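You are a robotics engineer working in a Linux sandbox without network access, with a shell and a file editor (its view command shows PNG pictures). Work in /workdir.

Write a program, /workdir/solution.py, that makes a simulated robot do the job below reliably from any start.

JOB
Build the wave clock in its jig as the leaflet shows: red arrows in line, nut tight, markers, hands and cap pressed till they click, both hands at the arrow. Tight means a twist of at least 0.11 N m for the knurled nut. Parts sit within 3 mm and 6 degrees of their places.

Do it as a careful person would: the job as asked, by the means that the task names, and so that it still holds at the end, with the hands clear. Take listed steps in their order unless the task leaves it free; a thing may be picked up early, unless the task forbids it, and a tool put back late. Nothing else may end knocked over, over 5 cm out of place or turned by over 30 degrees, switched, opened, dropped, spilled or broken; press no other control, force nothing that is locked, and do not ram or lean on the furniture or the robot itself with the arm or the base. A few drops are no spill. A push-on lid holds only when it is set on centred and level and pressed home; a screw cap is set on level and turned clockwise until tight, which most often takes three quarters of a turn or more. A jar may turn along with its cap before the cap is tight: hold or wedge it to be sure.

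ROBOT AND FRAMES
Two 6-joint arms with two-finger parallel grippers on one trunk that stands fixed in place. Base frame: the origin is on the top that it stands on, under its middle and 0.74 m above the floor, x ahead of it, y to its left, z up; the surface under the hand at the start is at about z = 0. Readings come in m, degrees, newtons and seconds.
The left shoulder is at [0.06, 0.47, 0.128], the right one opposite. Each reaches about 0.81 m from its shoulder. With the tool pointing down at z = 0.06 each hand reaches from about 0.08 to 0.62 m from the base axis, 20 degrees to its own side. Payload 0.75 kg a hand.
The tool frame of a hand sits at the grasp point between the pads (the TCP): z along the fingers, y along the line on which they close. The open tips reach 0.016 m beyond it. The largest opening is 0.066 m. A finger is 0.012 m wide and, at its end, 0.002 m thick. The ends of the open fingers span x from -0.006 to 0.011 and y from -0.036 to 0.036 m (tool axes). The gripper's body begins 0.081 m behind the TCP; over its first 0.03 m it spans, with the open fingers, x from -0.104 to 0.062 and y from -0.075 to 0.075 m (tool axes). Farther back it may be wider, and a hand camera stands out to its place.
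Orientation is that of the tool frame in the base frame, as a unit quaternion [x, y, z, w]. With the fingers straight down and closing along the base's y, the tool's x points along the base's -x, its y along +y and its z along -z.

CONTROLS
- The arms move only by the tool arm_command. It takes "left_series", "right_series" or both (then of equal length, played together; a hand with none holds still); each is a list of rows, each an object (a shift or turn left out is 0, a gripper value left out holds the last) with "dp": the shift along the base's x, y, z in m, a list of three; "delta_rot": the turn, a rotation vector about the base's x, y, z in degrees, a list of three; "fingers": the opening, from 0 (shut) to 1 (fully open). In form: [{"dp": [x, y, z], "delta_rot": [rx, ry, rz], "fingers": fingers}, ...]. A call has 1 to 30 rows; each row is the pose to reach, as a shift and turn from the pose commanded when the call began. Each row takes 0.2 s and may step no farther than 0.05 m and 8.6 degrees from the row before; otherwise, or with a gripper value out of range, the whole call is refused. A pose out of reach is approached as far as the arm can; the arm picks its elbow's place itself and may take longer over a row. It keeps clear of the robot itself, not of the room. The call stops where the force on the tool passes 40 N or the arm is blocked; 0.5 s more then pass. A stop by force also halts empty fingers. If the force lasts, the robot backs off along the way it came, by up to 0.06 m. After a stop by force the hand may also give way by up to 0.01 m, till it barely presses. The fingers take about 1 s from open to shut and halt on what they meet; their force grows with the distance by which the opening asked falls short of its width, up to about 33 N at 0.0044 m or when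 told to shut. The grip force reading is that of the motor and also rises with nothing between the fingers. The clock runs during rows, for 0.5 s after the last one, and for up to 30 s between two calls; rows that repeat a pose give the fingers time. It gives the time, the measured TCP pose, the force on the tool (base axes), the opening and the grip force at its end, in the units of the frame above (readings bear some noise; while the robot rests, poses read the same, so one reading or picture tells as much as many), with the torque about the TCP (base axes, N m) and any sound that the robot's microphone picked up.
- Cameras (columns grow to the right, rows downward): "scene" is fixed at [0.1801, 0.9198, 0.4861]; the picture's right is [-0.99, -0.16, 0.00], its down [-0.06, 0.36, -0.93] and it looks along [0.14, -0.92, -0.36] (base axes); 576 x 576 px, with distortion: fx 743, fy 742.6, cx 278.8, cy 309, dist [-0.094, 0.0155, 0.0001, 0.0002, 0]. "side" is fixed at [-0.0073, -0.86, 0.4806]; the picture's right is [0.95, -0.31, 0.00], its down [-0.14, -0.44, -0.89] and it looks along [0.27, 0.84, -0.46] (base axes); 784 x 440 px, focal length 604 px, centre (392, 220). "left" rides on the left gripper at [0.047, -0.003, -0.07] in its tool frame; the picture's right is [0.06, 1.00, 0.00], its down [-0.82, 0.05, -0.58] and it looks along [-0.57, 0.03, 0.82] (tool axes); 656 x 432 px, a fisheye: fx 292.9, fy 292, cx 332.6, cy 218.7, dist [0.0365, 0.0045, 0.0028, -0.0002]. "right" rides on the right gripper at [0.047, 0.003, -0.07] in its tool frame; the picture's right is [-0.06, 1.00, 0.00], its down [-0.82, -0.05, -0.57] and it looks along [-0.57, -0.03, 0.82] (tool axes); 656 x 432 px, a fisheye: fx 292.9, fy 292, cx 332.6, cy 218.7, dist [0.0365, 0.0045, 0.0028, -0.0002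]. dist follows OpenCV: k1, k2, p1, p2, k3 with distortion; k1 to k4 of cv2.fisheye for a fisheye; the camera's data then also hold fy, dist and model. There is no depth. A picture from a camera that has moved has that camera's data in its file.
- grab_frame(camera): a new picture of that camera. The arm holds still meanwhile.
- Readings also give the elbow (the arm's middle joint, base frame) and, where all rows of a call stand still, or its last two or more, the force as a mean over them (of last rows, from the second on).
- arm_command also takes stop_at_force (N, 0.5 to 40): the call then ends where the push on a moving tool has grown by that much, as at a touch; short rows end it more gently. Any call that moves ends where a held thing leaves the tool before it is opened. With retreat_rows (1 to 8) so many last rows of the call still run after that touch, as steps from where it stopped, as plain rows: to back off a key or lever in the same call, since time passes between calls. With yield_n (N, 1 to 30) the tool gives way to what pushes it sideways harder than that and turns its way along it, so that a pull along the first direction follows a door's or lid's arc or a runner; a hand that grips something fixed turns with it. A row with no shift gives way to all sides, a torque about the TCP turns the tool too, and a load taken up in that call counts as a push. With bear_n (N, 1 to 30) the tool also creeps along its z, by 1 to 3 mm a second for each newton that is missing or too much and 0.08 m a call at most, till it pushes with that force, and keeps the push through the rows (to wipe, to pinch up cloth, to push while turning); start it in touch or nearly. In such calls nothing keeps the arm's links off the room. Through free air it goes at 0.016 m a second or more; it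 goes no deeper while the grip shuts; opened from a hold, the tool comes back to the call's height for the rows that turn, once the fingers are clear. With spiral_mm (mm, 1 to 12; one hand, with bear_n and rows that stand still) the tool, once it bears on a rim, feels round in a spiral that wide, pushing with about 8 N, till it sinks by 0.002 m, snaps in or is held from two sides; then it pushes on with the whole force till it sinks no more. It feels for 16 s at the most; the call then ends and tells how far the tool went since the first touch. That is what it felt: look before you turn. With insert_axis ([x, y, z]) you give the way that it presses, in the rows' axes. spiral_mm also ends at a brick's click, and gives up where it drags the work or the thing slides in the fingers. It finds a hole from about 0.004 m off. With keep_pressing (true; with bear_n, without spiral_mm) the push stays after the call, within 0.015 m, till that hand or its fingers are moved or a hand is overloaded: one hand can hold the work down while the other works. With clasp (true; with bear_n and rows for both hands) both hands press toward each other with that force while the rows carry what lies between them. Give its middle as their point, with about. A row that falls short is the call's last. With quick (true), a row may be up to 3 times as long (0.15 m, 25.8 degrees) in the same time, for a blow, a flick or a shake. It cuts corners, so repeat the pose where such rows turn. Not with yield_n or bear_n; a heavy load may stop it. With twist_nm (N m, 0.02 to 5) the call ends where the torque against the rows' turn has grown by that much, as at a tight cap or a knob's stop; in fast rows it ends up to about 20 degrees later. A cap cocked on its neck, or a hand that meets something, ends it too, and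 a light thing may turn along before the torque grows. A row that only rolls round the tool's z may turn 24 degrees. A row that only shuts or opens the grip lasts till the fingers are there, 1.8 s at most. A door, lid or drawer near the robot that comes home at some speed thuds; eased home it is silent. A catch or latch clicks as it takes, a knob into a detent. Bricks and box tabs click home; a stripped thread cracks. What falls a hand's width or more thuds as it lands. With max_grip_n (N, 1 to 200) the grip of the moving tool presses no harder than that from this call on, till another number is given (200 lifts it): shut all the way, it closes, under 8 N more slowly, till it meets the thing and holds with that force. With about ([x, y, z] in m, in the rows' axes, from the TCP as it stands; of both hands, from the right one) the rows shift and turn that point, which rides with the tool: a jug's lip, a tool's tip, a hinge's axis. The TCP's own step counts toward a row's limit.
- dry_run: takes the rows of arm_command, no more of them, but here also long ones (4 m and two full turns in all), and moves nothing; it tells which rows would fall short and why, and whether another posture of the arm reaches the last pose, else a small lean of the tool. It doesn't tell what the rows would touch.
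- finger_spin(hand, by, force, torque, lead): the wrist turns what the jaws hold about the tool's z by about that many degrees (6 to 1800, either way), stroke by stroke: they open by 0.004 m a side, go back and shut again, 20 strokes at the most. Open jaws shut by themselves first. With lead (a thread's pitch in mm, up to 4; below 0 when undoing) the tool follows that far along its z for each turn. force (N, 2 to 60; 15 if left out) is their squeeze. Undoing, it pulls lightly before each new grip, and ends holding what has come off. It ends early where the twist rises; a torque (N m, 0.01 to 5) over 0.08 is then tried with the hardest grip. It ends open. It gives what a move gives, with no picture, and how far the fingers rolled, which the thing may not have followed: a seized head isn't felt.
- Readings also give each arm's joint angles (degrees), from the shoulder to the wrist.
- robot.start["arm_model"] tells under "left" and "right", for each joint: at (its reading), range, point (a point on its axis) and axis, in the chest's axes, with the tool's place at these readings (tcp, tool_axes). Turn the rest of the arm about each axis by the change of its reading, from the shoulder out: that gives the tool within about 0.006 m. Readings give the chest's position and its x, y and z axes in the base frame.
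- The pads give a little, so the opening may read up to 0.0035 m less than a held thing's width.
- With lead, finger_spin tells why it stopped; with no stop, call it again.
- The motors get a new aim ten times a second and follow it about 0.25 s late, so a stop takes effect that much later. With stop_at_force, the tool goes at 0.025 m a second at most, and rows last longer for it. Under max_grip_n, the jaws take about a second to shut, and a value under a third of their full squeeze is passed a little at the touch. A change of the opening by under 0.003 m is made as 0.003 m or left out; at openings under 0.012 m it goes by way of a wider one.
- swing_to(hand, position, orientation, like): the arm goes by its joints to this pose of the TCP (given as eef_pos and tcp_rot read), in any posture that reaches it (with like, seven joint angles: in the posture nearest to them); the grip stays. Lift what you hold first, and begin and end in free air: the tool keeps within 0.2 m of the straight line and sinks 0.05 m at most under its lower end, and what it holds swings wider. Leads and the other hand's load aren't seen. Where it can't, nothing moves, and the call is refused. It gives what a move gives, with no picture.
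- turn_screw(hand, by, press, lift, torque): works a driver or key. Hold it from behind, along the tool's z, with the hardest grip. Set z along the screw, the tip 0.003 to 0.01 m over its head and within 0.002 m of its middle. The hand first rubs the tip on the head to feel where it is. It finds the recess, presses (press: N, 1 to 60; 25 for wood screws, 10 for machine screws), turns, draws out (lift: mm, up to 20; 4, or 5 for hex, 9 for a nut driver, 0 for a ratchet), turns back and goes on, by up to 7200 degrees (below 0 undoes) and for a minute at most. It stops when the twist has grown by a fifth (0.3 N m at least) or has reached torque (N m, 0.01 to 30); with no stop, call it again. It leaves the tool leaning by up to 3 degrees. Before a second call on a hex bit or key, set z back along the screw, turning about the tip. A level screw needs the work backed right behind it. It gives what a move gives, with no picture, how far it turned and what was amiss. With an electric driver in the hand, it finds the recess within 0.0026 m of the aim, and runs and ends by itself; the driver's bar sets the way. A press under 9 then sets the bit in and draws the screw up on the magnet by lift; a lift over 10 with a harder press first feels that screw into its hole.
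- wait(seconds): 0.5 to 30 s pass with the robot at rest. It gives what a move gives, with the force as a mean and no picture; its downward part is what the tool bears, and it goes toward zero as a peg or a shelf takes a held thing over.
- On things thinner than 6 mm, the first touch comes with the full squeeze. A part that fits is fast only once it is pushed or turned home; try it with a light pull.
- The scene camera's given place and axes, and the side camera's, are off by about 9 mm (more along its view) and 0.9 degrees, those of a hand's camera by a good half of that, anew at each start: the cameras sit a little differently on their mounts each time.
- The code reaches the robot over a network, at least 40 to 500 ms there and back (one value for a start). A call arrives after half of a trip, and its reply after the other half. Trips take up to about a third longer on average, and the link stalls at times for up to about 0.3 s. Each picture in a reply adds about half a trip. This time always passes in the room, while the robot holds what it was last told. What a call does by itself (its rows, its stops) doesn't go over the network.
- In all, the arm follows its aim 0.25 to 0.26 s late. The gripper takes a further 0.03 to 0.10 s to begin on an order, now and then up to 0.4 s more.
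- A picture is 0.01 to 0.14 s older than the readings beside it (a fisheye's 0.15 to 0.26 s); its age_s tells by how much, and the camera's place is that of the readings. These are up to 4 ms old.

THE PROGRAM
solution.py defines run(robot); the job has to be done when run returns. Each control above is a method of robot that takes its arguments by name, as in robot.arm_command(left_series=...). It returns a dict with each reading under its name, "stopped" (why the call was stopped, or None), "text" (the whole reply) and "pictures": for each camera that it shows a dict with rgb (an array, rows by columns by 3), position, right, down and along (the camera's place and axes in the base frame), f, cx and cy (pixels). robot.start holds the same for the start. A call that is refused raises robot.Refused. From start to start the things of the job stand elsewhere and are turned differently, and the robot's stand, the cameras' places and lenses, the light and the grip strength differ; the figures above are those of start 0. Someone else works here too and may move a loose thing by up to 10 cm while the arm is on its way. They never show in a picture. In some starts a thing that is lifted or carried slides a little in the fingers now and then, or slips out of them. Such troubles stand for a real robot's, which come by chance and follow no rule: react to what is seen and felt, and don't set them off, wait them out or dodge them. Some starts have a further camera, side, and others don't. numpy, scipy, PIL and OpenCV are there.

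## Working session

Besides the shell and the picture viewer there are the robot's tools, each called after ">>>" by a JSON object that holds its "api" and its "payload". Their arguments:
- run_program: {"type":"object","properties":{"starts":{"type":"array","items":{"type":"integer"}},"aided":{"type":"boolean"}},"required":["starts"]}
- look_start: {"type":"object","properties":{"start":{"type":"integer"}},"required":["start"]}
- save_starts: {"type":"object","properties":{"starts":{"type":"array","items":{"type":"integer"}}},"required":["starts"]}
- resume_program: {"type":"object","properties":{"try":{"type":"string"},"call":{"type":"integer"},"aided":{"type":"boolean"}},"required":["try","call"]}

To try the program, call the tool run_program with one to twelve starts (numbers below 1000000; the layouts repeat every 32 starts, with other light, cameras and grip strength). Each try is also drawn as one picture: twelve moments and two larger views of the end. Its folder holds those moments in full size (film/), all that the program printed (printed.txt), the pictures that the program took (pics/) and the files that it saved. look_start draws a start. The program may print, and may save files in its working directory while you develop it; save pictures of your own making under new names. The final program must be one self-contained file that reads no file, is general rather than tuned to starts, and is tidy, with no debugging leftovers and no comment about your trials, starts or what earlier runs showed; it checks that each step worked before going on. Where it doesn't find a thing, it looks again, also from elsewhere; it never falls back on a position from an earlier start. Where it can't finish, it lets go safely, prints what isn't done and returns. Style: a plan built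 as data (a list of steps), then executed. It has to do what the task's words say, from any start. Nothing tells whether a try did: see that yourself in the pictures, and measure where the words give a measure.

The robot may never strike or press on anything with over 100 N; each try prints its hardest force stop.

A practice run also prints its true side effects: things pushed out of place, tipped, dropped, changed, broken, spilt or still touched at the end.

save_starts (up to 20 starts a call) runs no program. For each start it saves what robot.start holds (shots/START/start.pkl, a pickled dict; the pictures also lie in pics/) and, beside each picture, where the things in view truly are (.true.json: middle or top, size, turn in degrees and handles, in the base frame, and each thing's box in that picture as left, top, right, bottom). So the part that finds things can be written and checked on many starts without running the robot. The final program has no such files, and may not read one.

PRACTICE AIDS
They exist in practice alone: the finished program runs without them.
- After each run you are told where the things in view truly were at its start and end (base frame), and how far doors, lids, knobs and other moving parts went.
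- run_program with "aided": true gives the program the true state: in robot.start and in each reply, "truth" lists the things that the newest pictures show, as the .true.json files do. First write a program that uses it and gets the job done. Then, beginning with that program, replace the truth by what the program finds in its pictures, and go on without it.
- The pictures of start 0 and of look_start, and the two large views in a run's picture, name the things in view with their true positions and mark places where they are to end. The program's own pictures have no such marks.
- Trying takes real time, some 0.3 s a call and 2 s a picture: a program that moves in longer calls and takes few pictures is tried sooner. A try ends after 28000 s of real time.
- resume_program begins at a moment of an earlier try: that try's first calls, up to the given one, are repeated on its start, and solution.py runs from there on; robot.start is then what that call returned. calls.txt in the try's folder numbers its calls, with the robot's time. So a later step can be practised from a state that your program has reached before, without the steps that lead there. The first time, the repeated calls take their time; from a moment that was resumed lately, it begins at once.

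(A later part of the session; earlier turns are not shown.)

```bash
cd /workdir; cat src/k_job.py
```

```text
# ---------------------------------------------------------------- the job

MOVEMENT_TOP, SHOULDER_TOP, PIN_TOP = (POCKET_FLOOR + z for z in (0.016, 0.032, 0.0545))
FACE = POST_TOP + DIAL_THICKNESS
DIAL = Kind('dial', 'steel', DIAL_THICKNESS, DIAL_THICKNESS, [drum(2000 * DIAL_RADIUS, -6, 0)[k::4] for k in range(4)])
DIAL_LEAN = 6.5
PRESSES = (12, 20, 26, 31)
NUT_SEAT, NUT_TWIST = FACE + BRASS.height, 0.22
# For the parts that click on to the shaft: the heights at which they meet their spindle and at which they are home.
SPINDLES = {HOUR: (0.073, 0.0652), MINUTE: (0.081, 0.0732), CAP: (0.086, 0.0812)}
ATTEMPTS = 4


def drawn_back(tool):
    return tool.shifted(-0.055 * unit(tool.R[:, 2] * [1, 1, 0]))


class Job(Handler):
    """The leaflet's steps. Each raises Setback unless it has seen or felt that it worked."""
    clock_base = 'jig'

    def fitted(self, kind):
        return next(part for part in self.parts if part.kind is kind and part.fitted)

    def on_shaft(self, z):
        """The pose on the shaft at a height, facing the arrow."""
        return level([*self.fitted(MOVEMENT).pose.p[:2], z], self.places[self.clock_base].yaw)

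    def fetch_for_shaft(self, kind, z):
        return self.fetch(kind, self.clock_base, self.places[self.clock_base].inverse() @ self.on_shaft(z))

    def record(self, part, pose):
        part.pose, part.fitted = pose, True
        self.parts.append(part)

    def take_in_bench(self):
        self.survey(KIT, self.scenes())
        for picture in self.cal.pictures:
            picture.forget()

    def fit_movement(self):
        """Dips one corner into the pocket, slides it against the walls and lays the movement flat."""
        arm = self.fetch(MOVEMENT, 'jig', level(Z * (POCKET_FLOOR + 0.0015)))
        self.deliver(arm, 0.025)
        part, held, seat = arm.load.part, arm.load.held, self.places['jig'] @ level(Z * POCKET_FLOOR)
        corner = np.array([-0.028, -0.028 * SENSE[arm.side], 0])
        inward = seat.R @ unit(-corner)

        def tool(tipped, inset):
            return seat.turned(np.cross(inward, Z) * 5.5 * tipped, seat(corner)).shifted(inward * inset + Z * 0.0005) @ held.inverse()

        for _ in range(3):
            arm.settle(tool(1, 0.004).shifted(Z * 0.011), 0.0008, 0.003)
            arm.go(tool(1, 0.004), step=0.003, free=False)
            arm.follow([arm.yielding(tool(1, 0.004 - 0.0065 * k), -k * (inward + Z), held(corner)) for k in (0.25, 0.5, 0.75, 1, 1)], free=False)
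            arm.follow([arm.yielding(tool(1 - k, -0.002), -0.6 * inward - (1 + 3 * k) * Z, held.p) for k in (0.2, 0.4, 0.6, 0.8, 1, 1)], free=False)
            if (arm.pose @ held).p[2] < POCKET_FLOOR + 0.004:
                break
            arm.go(arm.pose.shifted(Z * 0.012), step=0.006, free=False)
            self.deliver(arm, 0.025)
            held, seat = arm.load.held, self.places['jig'] @ level(Z * POCKET_FLOOR)
        else:
            raise Setback('the movement does not go into the pocket')
        arm.go(arm.pose, free=False)
        self.let_go(arm, 0.04)
        part.pose = seat
        self.parts.append(part)
        views = list(map(self.view, self.close_views(seat(Z * 0.02), 0.18, arm)))
        fits = [fit_part(SHAFT, seat.shifted(Z * lift), (2, 2, 3, 3, 3, 0.01), views) for lift in (0, 0.005)]
        part.pose = max(fits, key=lambda fit: fit.count).pose
        if max(fit.support for fit in fits) < 0.5 or abs(part.pose.p[2] - POCKET_FLOOR) > 0.002 or part.pose.tilt > 2.5:
            raise Setback('the movement does not lie flat in the pocket')
        part.pose, part.fitted = fit_part(SHAFT, level([*part.pose.p[:2], POCKET_FLOOR], seat.yaw), (1, 1, 0.5, 0.01, 0.01, 0.01), views, 0.002).pose, True

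    def thread(self, kind, z):
        """Lowers a part over the shaft to the height z and lets go of it there."""
        arm = self.fetch_for_shaft(kind, z)
        part, tool = arm.load.part, self.deliver(arm, PIN_TOP + 0.014 - z)
        arm.settle(tool.shifted(Z * (PIN_TOP + 0.005 - z)), 0.0006, 0.0015)
        arm.go(tool.shifted(Z * 0.004), step=0.005, free=False)
        arm.go(tool, step=0.003, free=False)
        self.check_grip(arm)
        if arm.pose.p[2] - tool.p[2] > 0.004:
            raise Setback(f'the {kind.name} does not go over the shaft')
        self.let_go(arm, 0.015)
        self.record(part, self.on_shaft(z))

    def tamp(self, kind, seat):
        """Presses a washer down round the shaft, which also tells how high it sits."""
        washer = self.fitted(kind)
        washer.pose = self.on_shaft(seat)
        if self.press(washer.pose(Z * kind.height), 0.013, [4], 0.014, [self.fitted(MOVEMENT)]) > 0.003:
            raise Setback(f'the {kind.name} does not sit on its seat')

    def clear_jig(self):
        """Takes away the loose parts that the dial would cover."""
        jig = self.places['jig'].p
        self.take_stock(list(self.looks(self.right, jig, 0.24, 4 if any(map(self.missing, KIT)) else 2, VIEWS, 20)), jig, DIAL_RADIUS + 0.04)
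        for _ in range(len(self.parts)):
            for arm in self.arms.values():
                if arm.load:
                    self.set_down(arm)
            covered = [part for part in self.loose() if norm((part.middle - jig)[:2]) < DIAL_RADIUS + 0.025]
            if not covered:
                return
            if self.inspect(covered[0]):
                self.restage(covered[0])
        raise Setback('the jig could not be cleared')

    def dial_over_seat(self, held, height):
        """The left tool's pose that holds the dial at a height over its seat, its far side leaning down."""
        tool = self.on_shaft(FACE) @ held.inverse()
        return tool.turned(np.cross(Z, unit(tool.R[:, 2])) * DIAL_LEAN, self.on_shaft(FACE).p).shifted(Z * height)

    def dial_carry(self, tool, held):
        """The tool poses that carry the dial from its stand to above its seat."""
        start, end = tool.shifted(Z * 0.08) @ held, self.dial_over_seat(held, 0.06) @ held
        return [start.towards(end, part) @ held.inverse() for part in (0, 0.25, 0.5, 0.75, 1)]

    def plan_dial_grip(self):
        """The left tool's pose at the dial's rim, and the dial's pose in that tool, that leave most room on the whole way."""
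        arm, dial, solids, best = self.left, self.places['dial'], self.solids(['dial']), (0.0, None)
        rim = np.vstack(DIAL.solids)
        for skew, side, roll in itertools.product((0, 15, -15, 30, -30, 45, -45), range(0, 360, 5), (90, -90)):
            tool = Pose(dial.p + 0.092 * heading(side) + Z * 0.0205, attitude(side + 180 + skew, 80, roll))
            held = tool.inverse() @ dial.shifted(Z * 0.0235).turned(heading(side + 270 + skew) * 10, tool.p)
            end = self.dial_over_seat(held, 0.011)
            poses = [tool, drawn_back(tool), end, drawn_back(end)] + self.dial_carry(tool, held)
            if not all(map(arm.reaches, poses)):
                continue
            joints = np.array([arm.joints(pose) for pose in poses])
            room = min(0.02, (joints[:, 2].min() - 30) / 1000, (np.abs(joints[:, 4]).min() - 10) / 700, (JOINT_RANGE[:, 1] - joints).min() / 400) - abs(skew) / 9000
            for k, pose in enumerate(poses):
                if room > best[0]:
                    low = [solid for solid in solids[1:] if k > 1 or solid is not self.stand]
                    room = min(room, self.headroom(arm, pose), gap(low, pose(hand_points(FULL_OPENING))), gap(low, *limb_balls(self.cal, 'left', joints[k])),
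                               gap(self.tall_solids(), (pose @ held)(rim)) if k > 3 else 1)
            if room > best[0]:
                best = room, (tool, held)
        if not best[1]:
            raise Setback('the left hand finds no way to take the dial to the jig')
        return best[1]

    def take_dial(self):
        """Slides the open left hand over the dial's rim, shuts it and carries the dial to above the jig."""
        arm = self.left
        if not self.refit('dial', self.close_views(self.places['dial'].p, 0.2, arm)):
            self.find_again('dial')
        tool, held = self.plan_dial_grip()
        self.travel(arm, drawn_back(tool).shifted(Z * 0.03), opening=FULL_OPENING, rest=2)
        fit_shape(dial_shape, self.places['dial'], (2, 2, 0.3, 0.1, 0.1, 1.5), [self.view(arm.look())])
        arm.settle(drawn_back(tool), 0.001, 0.0015)
        arm.go(tool, step=0.01, free=False)
        arm.fingers(0, 8, max_grip_n=200)
        if not 0.003 < arm.width < 0.009:
            self.release_dial()
            raise Setback('the dial was not gripped')
        arm.load, arm.doubt = Load(Part(DIAL, self.places.pop('dial')), held, 'jig', Pose(), origin=tool), 1.0
        arm.go(*self.dial_carry(tool, held), step=0.02)

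    def release_dial(self):
        """Lowers the dial's near rim on the opening finger and draws the hand back."""
        arm = self.left
        for opening in (0.012, 0.024, 0.038, 0.052, FULL_OPENING):
            arm.fingers(opening, 2)
        arm.load = None
        arm.go(drawn_back(arm.pose), step=0.01, free=False)

    def watch_dial(self, expected, reach):
        """The dial's pose as the right camera sees it."""
        views = [self.view(self.right.look())]
        fit = fit_shape(partial(dial_shape, centre=False), expected, (6, 6, 6, 3, 3, 4), views, reach)
        fit = fit_shape(partial(dial_shape, centre=False), fit.pose, (2, 2, 2, 1, 1, 3), views, 0.004)
        if fit.support < 0.4:
            raise Setback('the dial is not where it should be')
        return fit.pose

    def fit_dial(self):
        """The left hand carries the dial by its rim; the right camera guides it over the shaft and on to the posts."""
        left, right = self.left, self.right
        if not left.load and 'dial' not in self.places:
            raise Setback('the dial has been dropped')
        if not left.load:
            self.take_dial()
        load = left.load
        left.settle(self.dial_over_seat(load.held, 0.06), 0.003, 0.003)
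        self.check_grip(left)
        in_the_way = [pillar(centre - Z * 0.08, 0.12, 0.16) for centre in (*limb_balls(self.cal, 'left', left.q)[0], left.pose(-Z * 0.06))]
        viewpoints = self.viewpoints(right, self.on_shaft(PIN_TOP).p, 0.21, [(pitch, roll, 0) for pitch in (0, 12, -12, 24) for roll in (0, 60, -60)])
        viewpoint = next((pose for pose in viewpoints if gap(in_the_way, pose(hand_points(FULL_OPENING))) > 0.01 and pose.p[2] > 0.16), None)
        if viewpoint is None:
            raise Setback('the right camera cannot watch the dial')
        right.go(right.pose.shifted(Z * max(0, viewpoint.p[2] - right.pose.p[2])), viewpoint, rest=2)
        for height, within in ((0.06, 0.01), (0.042, 0.001), (0.0165, 0.0005)):
            for _ in range(6):
                left.go(self.dial_over_seat(load.held, height), step=0.007, rest=2, free=height > 0.02)
                seen = self.watch_dial(left.pose @ load.held, 0.012 if height > 0.05 else 0.004)
                load.held = left.pose.inverse() @ seen
                if norm((seen(-Z * 0.003) - self.on_shaft(0).p)[:2]) < within:
                    break
        left.go(self.dial_over_seat(load.held, 0.0095), step=0.003, rest=2, free=False)
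        self.places['dial'] = self.on_shaft(FACE)
        self.release_dial()
        seen = self.watch_dial(self.on_shaft(FACE), 0.008)
        self.places['dial'] = level([*seen.p[:2], FACE], seen.yaw)
        self.travel(left, REST['left'], alone=False)
        if abs(seen.p[2] - FACE) > 0.002 or seen.tilt > 1.5 or abs(wrap(seen.yaw - self.places['jig'].yaw)) > 3:
            raise Setback('the dial does not lie right on its posts')
        self.clock_base = 'dial'

    def see(self, kind, seat, arm=None):
        """How a part that should have this pose on the dial shows in close views."""
        pictures = self.close_views(seat.p, 0.17 if kind in POINTED else 0.15, arm)
        self.refit('dial', pictures)
        starts = [seat.shifted(Z * lift).turned(Z * yaw) for lift in (-0.003, 0, 0.003, 0.007) for yaw in ((0, 7, -7, 15, -15) if kind in POINTED else (0,))]
        fits = (fit_part(kind, start, (1.5, 1.5, 3, 1, 1, 4 if kind in POINTED else 0.01), list(map(self.view, pictures))) for start in starts)
        return max(fits, key=lambda fit: fit.count)

    def nut_holds(self, arm):
        """Turns the gripped nut on by small steps; tells whether it took the full twist twice running."""
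        twists = []
        while len(twists) < 3 or (len(twists) < 12 and max(twists[-2:]) > 0.08):
            arm.send([arm.command.turned(arm.command.R[:, 2] * roll, arm.command(PINCH)) for roll in (1.5, 3, 3, 3, 3)])
            twists.append(arm.twist)
            if len(twists) > 1 and min(twists[-2:]) > NUT_TWIST:
                return True
        return False

    def dial_error(self):
        """By how many degrees the dial is turned from where it should be before the nut, which takes it along a little, is tight."""
        return wrap(self.places['dial'].yaw - self.places['jig'].yaw + 0.5)

    def align_dial(self):
        """Drags the loose dial round with the fingertips until its arrow is in line with the jig's."""
        for _ in range(5):
            centre, error = self.places['dial'].p, self.dial_error()
            if abs(error) < 1.5:
                return
            spoke = 0.082 * heading(bearing(centre - SHOULDER['left']) - 90)
            way = np.cross(spoke, Z) * np.radians(error)
            with self.touching(centre + spoke, 0) as (arm, tool, at):
                self.bear(arm, tool, at, [8])
                start = arm.pose.p
                for pull in np.arange(0.002, norm(way) + 0.014, 0.002):
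                    arm.push(tool.shifted(pull * unit(way)), (8, 8), at)
                    if (arm.pose.p - start) @ unit(way) > norm(way) - 0.001:
                        break
            self.refit('dial', self.close_views(centre, 0.18, arm))
        raise Setback('the dial cannot be turned into line')

    def tighten_nut(self):
        """Runs the nut down stroke by stroke, bearing on it so that the clock stays still, until it takes the twist."""
        nut, arm = self.fitted(NUT), self.left
        nut.pose = level(self.see(NUT, nut.pose, arm).pose.p)
        yaw, opening = bearing(nut.pose.p - SHOULDER['left']), opening_for(NUT)

        def tool(roll, push=0):
            R = attitude(yaw, 0, roll)
            return arm.yielding(Pose([*nut.pose.p[:2], max(nut.pose.p[2] + 0.0015, NUT_SEAT + 0.0022)] - R @ PINCH, R), -Z * push, PINCH)

        for _ in range(24):
            if norm(arm.pose(PINCH) - nut.pose.p) > 0.02:
                self.travel(arm, tool(-120).shifted(Z * 0.03), opening=opening)
                arm.settle(tool(-120).shifted(Z * 0.012), 0.001, 0.002)
            arm.go(tool(-120), step=0.005)
            arm.settle(tool(-120), 0.001, 0.001, 4)
            if self.refit('dial', [arm.look()]) and abs(self.dial_error()) > 2.2:
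                arm.go(arm.pose.shifted(Z * 0.035), step=0.01, free=False)
                self.align_dial()
                continue
            arm.fingers(0, 4, max_grip_n=200)
            arm.follow([tool(-120, 6)], free=False)
            arm.follow([tool(roll, 6) for roll in np.linspace(-112, 88, 26)] + [tool(88, 4)], free=False, twist_nm=0.07)
            tight, width = (arm.cut_short or arm.twist > 0.1) and self.nut_holds(arm), arm.width
            arm.follow([arm.pose], opening, free=False)
            if abs(width - NUT.width) > 0.004:
                raise Setback('the fingers have lost the nut')
            nut.pose.p[2] = max(NUT_SEAT, nut.pose.p[2] - 0.00045)
            if tight:
                break
        else:
            raise Setback('the nut does not get tight')
        arm.go(arm.pose.shifted(Z * 0.035), step=0.01, free=False)
        nut.pose = self.on_shaft(NUT_SEAT)
        if self.see(NUT, nut.pose, arm).pose.p[2] > NUT_SEAT + 0.002:
            raise Setback('the nut is not down on its washer')

    def push_in(self, arm, entry):
        """Lowers the load, which meets its seat's rim entry above its goal, feels for the way in, presses it home and lets go."""
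        load, tool, clicks = arm.load, self.aim(arm), sum(self.clicks)
        kind, seat, at = load.part.kind, self.places['dial'] @ load.goal, load.held.p

        def clicked():
            return sum(self.clicks) > clicks

        def entered():
            return clicked() or arm.pose.p[2] - tool.p[2] < entry - 0.0015

        arm.settle(tool.shifted(Z * (entry + 0.0025)), 0.0004, 0.0012, 8)
        arm.go(tool.shifted(Z * (entry - 0.002)), step=0.0015, free=False)
        arm.push(tool.shifted(Z * (entry - 0.003)), (2, 4, 4, 4), at)
        if not entered():
            arm.send([arm.command] * 5, bear_n=10, spiral_mm=3, insert_axis=[0, 0, -1])
        if not clicked():
            self.bear(arm, Pose([*arm.pose.p[:2], tool.p[2]], tool.R), at, PRESSES if entered() else PRESSES[:1], tool.p[2] - 0.0015)
            arm.push(Pose(arm.pose.p, tool.R), (8, 5, 3, 3), at)
        self.check_grip(arm)
        if not entered():
            raise Setback(f'the {kind.name} does not find its way in')
        self.let_go(arm)
        seen = None if clicked() else self.see(kind, seat, arm)
        if seen and (seen.support < 0.4 or norm(seen.pose.p - seat.p) > 0.0035):
            self.parts.append(Part(kind, seen.pose))
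            raise Setback(f'the {kind.name} has not gone in')
        self.record(load.part, self.places['dial'] @ load.goal)

    def press_home(self):
        """Presses on the push-fit parts with the fingertips, the latest first, until there has been a click for each."""
        parts = [part for part in self.parts if part.fitted and part.kind in PUSH_FITS]
        for part in parts[::-1]:
            if sum(self.clicks) < len(parts) and (part.kind.peg or part is parts[-1]):
                self.press(part.pose(Z * part.kind.height), 0.008 * (part.kind in POINTED), PRESSES)
        if sum(self.clicks) < len(parts):
            print('A part was pressed with all force, but not heard to click.')
        self.clicks[:] = [len(parts)]

    def fit_marker(self, hour):
        kind = SMALL if hour % 3 else LARGE
        arm = self.fetch(kind, 'dial', level(dial_hole(hour)))
        self.deliver(arm, 0.02)
        self.push_in(arm, kind.peg)

    def fit_on_shaft(self, kind):
        entry, seat = SPINDLES[kind]
        arm = self.fetch_for_shaft(kind, seat)
        tool = self.deliver(arm, PIN_TOP + 0.014 - seat)
        if kind is not CAP:
            arm.settle(tool.shifted(Z * (PIN_TOP + 0.005 - seat)), 0.0006, 0.0015)
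        self.push_in(arm, entry - seat)

    def point_hand(self, kind):
        """Turns a hand by its hub until it has clicked and is seen to point at the arrow."""
        hand = self.fitted(kind)
        for _ in range(4):
            self.press_home()
            seen = self.see(kind, hand.pose)
            if seen.support < 0.4:
                raise Setback(f'the {kind.name} is not seen on the shaft')
            hand.pose, error = level(hand.pose.p, seen.pose.yaw), wrap(seen.pose.yaw - self.places['dial'].yaw)
            if abs(error) < 2.5:
                return
            move = self.plan_move(hand, 'table', [hand.pose.turned(-Z * error)])
            if not move:
                break
            arm, tool, _ = move
            self.travel(arm, tool.shifted(Z * 0.025), opening=opening_for(kind))
            arm.go(tool, step=0.007)
            arm.settle(tool, 0.0007, 0.001, 4)
            arm.fingers(0, 6, max_grip_n=200)
            arm.go(arm.pose.turned(-Z * error, hand.pose.p), free=False)
            self.let_go(arm)
        raise Setback(f'the {kind.name} does not point at the arrow')

    def check_clock(self):
        """Looks the finished clock over."""
        pictures = list(self.looks(self.left, self.on_shaft(FACE).p, 0.22, 3, CLOSE_VIEWS, 20))
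        if not self.refit('dial', pictures) or abs(wrap(self.places['dial'].yaw - self.places['jig'].yaw)) > 5:
            raise Setback('the red arrows are not seen in line')
        for part in (part for part in self.parts if part.kind in (MINUTE, CAP)):
            fit = fit_part(part.kind, part.pose, (1, 1, 1.5, 0.5, 0.5, 2), list(map(self.view, pictures)))
            if fit.support < 0.3 or norm(fit.pose.p - part.pose.p) > 0.003 or (part.kind is MINUTE and abs(wrap(fit.pose.yaw - self.places['dial'].yaw)) > 5):
                raise Setback(f'the {part.kind.name} is not seen in its place')

    def back_off(self, arm):
        """Draws a hand away from what it may be touching; its load it keeps."""
        if arm.load and arm.width < arm.load.part.kind.width - 0.005:
            arm.load = None
        if gap(self.solids(), arm.pose(hand_points(arm.width))) < 0.02:
            if not arm.load:
                arm.fingers(min(FULL_OPENING, arm.width + 0.011))
            arm.go(drawn_back(arm.pose) if arm.pose.tilt < 115 and not arm.load else arm.pose.shifted(Z * 0.03), step=0.008, free=False)

    def recover(self):
        """After a setback, brings both hands clear and looks for whatever has got lost."""
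        for arm in self.arms.values():
            self.back_off(arm)
        lost = list(filter(self.missing, KIT))
        if lost and self.parts and not any(arm.load for arm in self.arms.values()):
            self.survey(lost)

    def put_back(self, arm):
        """Returns the load to where it was taken from."""
        origin = arm.load.origin
        if arm.load.part.kind is DIAL:
            arm.go(*self.dial_carry(origin, arm.load.held)[::-1], origin, step=0.015, free=False)
            self.release_dial()
        else:
            self.travel(arm, origin.shifted(Z * 0.02))
            arm.go(origin.shifted(Z * 0.001), step=0.005, free=False)
            self.let_go(arm)

    def stand_down(self):
        """Lets go of everything and takes both arms away from the work."""
        for arm in sorted(self.arms.values(), key=lambda arm: bool(arm.load)):
            with suppress(Setback):
                self.back_off(arm)
                if arm.load:
                    self.put_back(arm)
                self.travel(arm, REST[arm.side], alone=False, opening=FULL_OPENING)

    def attempt(self, action):
        """Carries out one step, trying again after a setback; tells whether it worked."""
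        for number in range(ATTEMPTS):
            try:
                if number:
                    self.recover()
                action()
                return True
            except Setback as setback:
                print(f'Setback: {setback}.')
        return False

    def plan(self):
        """The steps, in the leaflet's order, each as a name and an action."""
        steps = [('cameras placed against the fingers', self.learn_fingers),
                 ('left arm calibrated', self.calibrate_left),
                 ('right arm calibrated', self.calibrate_right),
                 ('parts found', self.take_in_bench),
                 ('movement in the pocket', self.fit_movement),
                 ('rubber washer on the shaft', partial(self.thread, RUBBER, MOVEMENT_TOP + 0.006)),
                 ('rubber washer down', partial(self.tamp, RUBBER, MOVEMENT_TOP)),
                 ('room for the dial', self.clear_jig),
                 ('dial on the posts, arrows in line', self.fit_dial),
                 ('brass washer on the shaft', partial(self.thread, BRASS, FACE + 0.006)),
                 ('brass washer down', partial(self.tamp, BRASS, FACE)),
                 ('nut on the shaft', partial(self.thread, NUT, SHOULDER_TOP)),
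                 ('nut tight', self.tighten_nut)]
        for hour in (12, 3, 6, 9, 1, 2, 4, 5, 7, 8, 10, 11):
            steps += [(f'marker at {hour} in its hole', partial(self.fit_marker, hour)), (f'marker at {hour} clicked', self.press_home)]
        for kind in (HOUR, MINUTE):
            steps += [(f'{kind.name} on the shaft', partial(self.fit_on_shaft, kind)), (f'{kind.name} clicked, at the arrow', partial(self.point_hand, kind))]
        return steps + [('red cap on the shaft', partial(self.fit_on_shaft, CAP)), ('red cap clicked', self.press_home), ('clock looked over', self.check_clock)]


def run(robot):
    job = Job(robot)
    steps = job.plan()
    try:
        while steps and job.attempt(steps[0][1]):
            steps.pop(0)
    finally:
        job.stand_down()
    print('Not done: ' + '; '.join(name for name, _ in steps) + '.' if steps else 'The clock is built.')
```

```bash
cd /workdir; ls dev; ls runs | tail -20; cat dev/lg.sh
```

```text
__pycache__
an1.py
base.py
cal1.py
cal2.py
col1.py
conv.py
dv.py
ed.py
feas.py
fing.py
g10.py
g11.py
g3.py
g4.py
g5.py
g6.py
g7.py
g8.py
g9.py
geo1.py
hist.py
hm.py
hx.py
id1.py
id2.py
id3.py
lag1.py
lay.py
lg.sh
lib.py
lib_old.py
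p1.py
pp.py
q1.py
q2.py
q3.py
q4.py
rp.py
s1.py
s2.py
s3.py
s4.py
sf.py
t1.py
t2.py
t3.py
tr.py
021_start7
022_start6
023_start6
024_start6
025_start6
026_start6
027_start6
028_start6
029_start6
030_start6
031_start6
032_start19
032_start28
032_start4
032_start6
033_start19
033_start28
033_start4
033_start6
034_start0
# sh lg.sh run [from-step [to-step]] : condensed log
f=$(ls -d /workdir/runs/$1*|head -1)/log.txt
awk -v a="STEP ${2:-0} " -v b="STEP ${3:-99} " 'index($0,a){f=1} index($0,b){f=0} f' $f | grep -v -E 'examine|DONE|board_shape' | awk '/measure_load/{n++; if(n%3!=1) next} {print}' | sed -E "s/the (left|right) tool went since the first touch/went/; s/, 'stopped in row.*\] at / at /; s/stopped in row [0-9]+ \((left|right) hand\): //; s/; the commanded pose is now the measured one//; s/ cpu[0-9.]+//; s/ +/ /g; s/ marker//; s/, / /g" | cut -c1-${W:-170}
```

```bash
cd /workdir; grep -n "rest=2" src/*.py | cut -c1-170; grep -n "Picture(" dev/*.py | grep -v lib | cut -c1-150; for r in 033_start6 033_start19 033_start28 033_start4; do echo == $r; W=200 sh dev/lg.sh $r 37 39 | grep -E 'plan_move|push|spiral|down|NOTE|see|let_go|PRINT' | head -14; done; cat dev/hx.py
```

```text
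src/h_bench.py:133:                self.travel(arm, pose, opening=FULL_OPENING if arm.load is None else None, rest=2)
src/j_handling.py:165:        self.travel(arm, tool.shifted(Z * 0.02), opening=opening_for(kind), rest=2)
src/j_handling.py:219:        self.travel(arm, self.aim(arm).shifted(Z * above), rest=2)
src/k_job.py:152:        self.travel(arm, drawn_back(tool).shifted(Z * 0.03), opening=FULL_OPENING, rest=2)
src/k_job.py:195:        right.go(right.pose.shifted(Z * max(0, viewpoint.p[2] - right.pose.p[2])), viewpoint, rest=2)
src/k_job.py:198:                left.go(self.dial_over_seat(load.held, height), step=0.007, rest=2, free=height > 0.02)
src/k_job.py:203:        left.go(self.dial_over_seat(load.held, 0.0095), step=0.003, rest=2, free=False)
dev/t1.py:6:    P=[Picture(l['side'],l['pic'],l['w']) for l in log]
dev/t2.py:5:    for side,d,w,tag in pics: P.append(Picture(side,d,w,cal)); P[-1].tag=tag
== 033_start6
== 033_start19
#862 plan_move hour hand [405.4 -207.4 15.9] yaw-89.7 tilt0.1 right lean 20/20 depth 0.5 to dial [294.5 101.1 65.2] yaw1.4 tilt0.0 q [ 46. 18. 107. -26. 46. 77.] [ 67. 43. 53. 2. 62. -10.]
#884 down [-0.3 0.5 8.7] [ 0. -0.1 0.1] F [ -5.5 -12.8 -0.4] w 0.0122
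#885 push4 [-0.7 0.8 5.9] [ 0.1 -0. 0. ] F [2.4 4.3 3.2] w 0.0122
#886 NOTE right None ['heard: snap'] at [292.2 98.4 83.2] w 0.0122
#886 push12 [-1.0 1.2 0.4] [0.1 0. 0. ] F [ 2.7 5.5 11.2] w 0.0122
#887 push3 [-0.8 1.2 0.4] [ 0.1 -0. 0. ] F [1.2 1.2 2.1] w 0.0122
#887 let_go [293.0 101.2 65.6] yaw1.4 tilt0.1 miss [-0.8 1.2 0.4]
#895 see hour hand d [0.4 2.1 -1.5] [294.2 102.1 63.7] yaw10.2 tilt1.6 sup 0.81/171 dial [294.4 102.4 55.0] yaw1.4 tilt0.0 jig yaw 0.1
#895 plan_move hour hand [294.1 100.9 65.2] yaw10.2 tilt0.0 left lean 0/0 depth 1.5 to table [294.1 100.9 65.2] yaw1.4 tilt0.0 q [57. 20. 90. 3. 68. 5.] [57. 20. 90. 3. 68. -3.]
#907 see hour hand d [3.2 0.9 -4.7] [297.3 101.7 60.5] yaw9.0 tilt0.5 sup 0.74/154 dial [295.5 101.7 55.0] yaw1.4 tilt0.0 jig yaw 0.1
#907 plan_move hour hand [295.2 100.2 65.2] yaw9.0 tilt0.0 left lean 0/0 depth 1.5 to table [295.2 100.2 65.2] yaw1.4 tilt0.0 q [56. 20. 90. 3. 68. 4.] [56. 20. 90. 3. 68. -4.]
#920 see hour hand d [-1.1 2.4 -0.8] [294.1 102.6 64.4] yaw9.3 tilt1.2 sup 0.79/169 dial [294.4 102.7 55.0] yaw1.4 tilt0.0 jig yaw 0.1
#920 plan_move hour hand [294.2 101.1 65.2] yaw9.3 tilt0.0 left lean 0/0 depth 1.5 to table [294.2 101.1 65.2] yaw1.4 tilt0.0 q [56. 20. 90. 3. 68. 4.] [57. 20. 90. 3. 68. -3.]
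#935 see hour hand d [0.9 1.5 -2.0] [295.1 102.6 63.2] yaw9.1 tilt1.2 sup 0.81/171 dial [294.8 103.1 55.0] yaw1.4 tilt0.0 jig yaw 0.1
== 033_start28
#801 plan_move hour hand [482.7 -249.9 16.4] yaw-81.9 tilt0.5 right lean 10/10 depth 4.5 to dial [254.5 50.1 65.2] yaw0.7 tilt0.0 q [ 32. 35. 78. -11. 76. -59.] [ 73. 43. 54. -10. 84. -103.]
#823 down [0.7 -1.0 5.0] [-0. 0. -0.2] F [-2.6 -7.9 -3.7] w 0.0129
#824 push4 [0.8 -0.8 4.0] [ 0.1 -0. -0.1] F [ 0.4 -2.6 1. ] w 0.0129
#825 push12 [0.9 -1.0 4.1] [ 0.2 -0.1 -0.1] F [ 0.3 2.8 16.5] w 0.0129
#826 push20 [0.8 -1.0 3.9] [ 0.2 -0.1 -0.1] F [-2.8 -9.4 19.3] w 0.0129
#827 push26 [0.6 -0.8 -1.7] [-0.1 0. -0.1] F [-1.1 -7.5 21.1] w 0.0129
#828 push3 [0.3 -0.5 -2.0] [-0.1 0.1 -0.1] F [ 0.5 -2. 1.5] w 0.0126
#828 let_go [254.8 49.5 63.2] yaw0.5 tilt0.1 miss [0.3 -0.5 -2.0]
#835 see hour hand d [0.4 0.1 7.0] [254.9 50.2 72.2] yaw-10.8 tilt1.2 sup 0.59/138 dial [254.8 49.4 55.0] yaw0.7 tilt0.0 jig yaw 0.3
#835 PRINT Setback: the hour hand has not gone in.
#839 plan_move hour hand [255.2 50.1 72.1] yaw-10.1 tilt1.3 left lean 9/10 depth 3.5 to dial [254.1 48.5 65.2] yaw0.7 tilt0.0 q [ 70. 23. 86. -11. 69. 78.] [ 71. 24. 85. -13. 70. 91.]
#859 down [-1.1 -2.6 12.2] [-0.9 -0.4 -0.1] F [-3. 0. 20.] w 0.0122
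#860 push4 [-1.1 -2.6 12.2] [-0.9 -0.4 -0.1] F [-2.9 1. 21.8] w 0.0122
#861 NOTE left it sank and bears again or is held from two sides ['went: [-0.0091 0.0064 -0.0165]' at [244.5 53.6 78.3] w 0.0122
== 033_start4
# practice harness
import sys,time,pickle,os
from lib import *
import lib
class Rec:
    def __init__(s,r,n=0): s.r=r; s.start=r.start; s.n=n; s.Refused=r.Refused; s.f=open('replies.txt','w')
    def __getattr__(s,name):
        def f(**k):
            o=getattr(s.r,name)(**k); s.n+=1
            if name!='grab_frame':
                opts={a:b for a,b in k.items() if 'series' not in a}; s.f.write(f'#{s.n} {name} {opts} {[len(b) for a,b in k.items() if "series" in a]}\n{o["text"]}\n'); s.f.flush()
            return o
        return f
def save(name,robot,state,arms):
    for a in arms.values(): a.robot=None
    for p in arms['left'].cal.pictures: p.forget()
    pickle.dump((robot.n,state),open(f'ck_{name}.pkl','wb'))
    for a in arms.values(): a.robot=robot
    print('checkpoint',name,'call',robot.n)
def load(path,robot):
    n,state=pickle.load(open(path,'rb')); return Rec(robot,n),state
TOUR=[(0.2,-22,0,0),(0.2,10,70,-20),(0.2,5,-70,20),(0.18,25,0,35),(0.2,-10,100,40),(0.17,20,-20,-40)]
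def calibrate(A,cal):
    L,R=A['left'],A['right']
    for a in A.values():
        a.go(Pose([0.33,SHOULDER[a.side][1]*0.9,0.24],attitude(0,-15,0)),opening=0.066,rest=2)
        for w in (0.066,0.018):
            a.fingers(w,5); cal.absorb(a.look(),['fingers'])
        a.fingers(0.066,2)
    def first(p,kind,region):
        pose,sc=spot_landmark(cal,[p],kind,lambda c:(c[...,0]>region[0])&(c[...,0]<region[1])&(c[...,1]>region[2])&(c[...,1]<region[3]))
        if kind in BOARDS: cal.add_landmark(kind,partial(board_shape,kind),pose); cal.absorb(p,[kind]); return
        pose=fit_shape(partial(dial_shape,hours=(),centre=False) if kind=='dial' else partial(jig_shape,turned=False),pose,(20,20,.01,.01,.01,.01),[(p,cal.camera(p))],0.02).pose
        yaw=spot_arrow(cal,[p],pose.p+Z*0.006*(kind=='jig'),0.07 if kind=='dial' else 0.13); print(kind,sc,pose.p,yaw)
        cal.add_landmark(kind,dial_shape if kind=='dial' else jig_shape,level(pose.p,yaw)); cal.absorb(p,[kind],8)
    def tour(a,T,names,views):
        for v in views:
            g=a.view_of(T,*v)
            if g.p[2]<0.11: g=g.shifted(Z*(0.11-g.p[2]))
            if g.p[0]>0.45 or g([-0.1,0,-0.08])[0]>0.56 or norm(g.p[:2])<0.22 or a.way(a.pose,g) is None: continue
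            a.go(g,rest=2); p=a.look(); cal.absorb(p,names); p.forget()
    L.go(L.view_of(np.array([0.27,0.31,0.04]),0.33,-5),rest=2); first(L.look(),'dial',(0.05,0.5,0.15,0.5))
    tour(L,cal.landmark('dial').p,['dial'],TOUR)
    L.go(L.view_of(np.array([0.29,0.05,0.02]),0.35,-5),rest=2); first(L.look(),'jig',(0.1,0.5,-0.1,0.2))
    tour(L,cal.landmark('jig').p+Z*0.02,['jig','dial'],TOUR)
    L.go(Pose([0.27,0.33,0.2],attitude(-30)))
    R.go(R.view_of(np.array([0.3,-0.19,0.01]),0.37,-10),rest=2); p=R.look(); first(p,'rack',(0.1,0.45,-0.4,-0.05)); first(p,'tray',(cal.landmark('rack').p[0]+0.06,0.6,-0.4,-0.05))
    tour(R,(cal.landmark('rack').p+cal.landmark('tray').p)/2,['rack','tray'],TOUR)
    tour(R,cal.landmark('rack').p,['rack','tray','jig'],TOUR[:3])
    tour(R,cal.landmark('jig').p+Z*0.02,['rack','tray','jig'],TOUR)
    for p in cal.pictures:
        if 'fingers' not in p.sightings: cal.absorb(p,['rack','tray','jig','dial']); p.forget()
    cal.solve(cal.pictures)
def to_mine(cal,T):
    tr={t['name']:np.array(t['centre']) for t in T}; tray=cal.landmark('tray')
    a=np.array([tr[k][:2] for k in('poured clock dial','rubber washer','brass washer','knurled nut')]); b=np.array([cal.landmark('dial').p[:2]]+[tray([x,-.025,0])[:2] for x in(-.09,-.03,.03)])
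    A,B=a-a.mean(0),b-b.mean(0); yaw=np.degrees(np.arctan2((A[:,0]*B[:,1]-A[:,1]*B[:,0]).sum(),(A*B).sum())); P=level([0,0,0],yaw); P.p[:2]=b.mean(0)-P(np.r_[a.mean(0),0])[:2]; return P
def mm(v): return (np.asarray(v)*1000).round(1).tolist()
def note(o):
    skip=('left_','right_','chest','clock','left joints','right joints','truth','stops so far')
    return [l for l in o['text'].split('\n') if l and not l.startswith(skip)]

TIP=0.0156
def resume(path,robot):
    robot,state=load(path,robot)
    for a in state[1].values(): a.robot=robot; a.read(robot.start)
    return robot,state
def st(a,tag,goal): print(tag,mm(a.pose.p-goal.p),turn_of(a.pose.R@goal.R.T).round(1),'F',a.force,'w',a.width,a.reply[a.side+'_grip_force'],[t[:130] for t in note(a.reply)] or '')

def hold(low,pitch=0,delta=0):
    """part pose in the tool frame; the lowest tip corner is `low` above the part's origin"""
    R=attitude(delta,pitch); x0=0.002+pitch*1e-4; up=low+(0.0086-x0)*np.sin(np.radians(max(pitch,0)))
    return Pose(Z*up-R@[x0,0,TIP],R).inverse()
def pick(a,part,H,width,tag,lift=0.03,grip=200):
    g=part@H.inverse(); a.go(Pose([*g.p[:2],max(a.pose.p[2],0.1)],g.R),opening=min(0.066,width+0.014)); a.go(g.shifted(Z*0.02),step=0.025); a.settle(g.shifted(Z*0.02),0.001,0.002)
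    a.go(g,step=0.007); a.settle(g,0.0008,0.0006); st(a,tag+' down',g); a.fingers(0,6,max_grip_n=grip); st(a,tag+' shut',g); H=a.pose.inverse()@part
    a.go(g.shifted(Z*lift),step=0.01,rest=2); return H
def inhand(a,kind,H,pics,tag,sig=(2,.3,.7,.3,2,2)):
    p=a.look(); cam=a.cal.camera(p).at(a.cal.mount(a.side)); f=fit_part(kind,H,sig,[(p,cam)]); pics[tag]=(p,cam,kind,f.pose)
    print(tag,'in hand',mm(f.pose.p-H.p),turn_of(f.pose.R@H.R.T).round(1),'sup %.2f'%f.support,f.count); return f.pose
def seen(a,kind,pose,pics,tag,sig=(2,2,.01,.01,.01,3)):
    p=a.look(); cam=a.cal.camera(p); f=fit_part(kind,pose,sig,[(p,cam)]); pics[tag]=(p,cam,kind,f.pose)
    print(tag,'seen',mm(f.pose.p-pose.p),turn_of(f.pose.R@pose.R.T).round(1),'sup %.2f'%f.support,f.count); return f.pose
def dump(pics):
    from dv import crop,sheet
    if pics: sheet([crop(p,c,k,f,*((150,1) if k in(MOVEMENT,HOUR,MINUTE) else (75,2))) for p,c,k,f in pics.values()],'/workdir/tmp/m.png',cols=4,labels=list(pics))
def inhand2(a,kind,H,pics,tag,sig=(3,.3,4,.3,3,.5)):
    p=a.look(); cam=a.cal.camera(p).at(a.cal.mount(a.side))
    f=max((fit_part(kind,H.shifted(Z*dz),sig,[(p,cam)]) for dz in (0,.005)),key=lambda f:f.count); f=fit_part(kind,f.pose,sig,[(p,cam)],0.002); pics[tag]=(p,cam,kind,f.pose)
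    print(tag,'in hand',mm(f.pose.p-H.p),turn_of(f.pose.R@H.R.T).round(1),'sup %.2f'%f.support,f.count,f.sigma.round(2)); return f.pose
```

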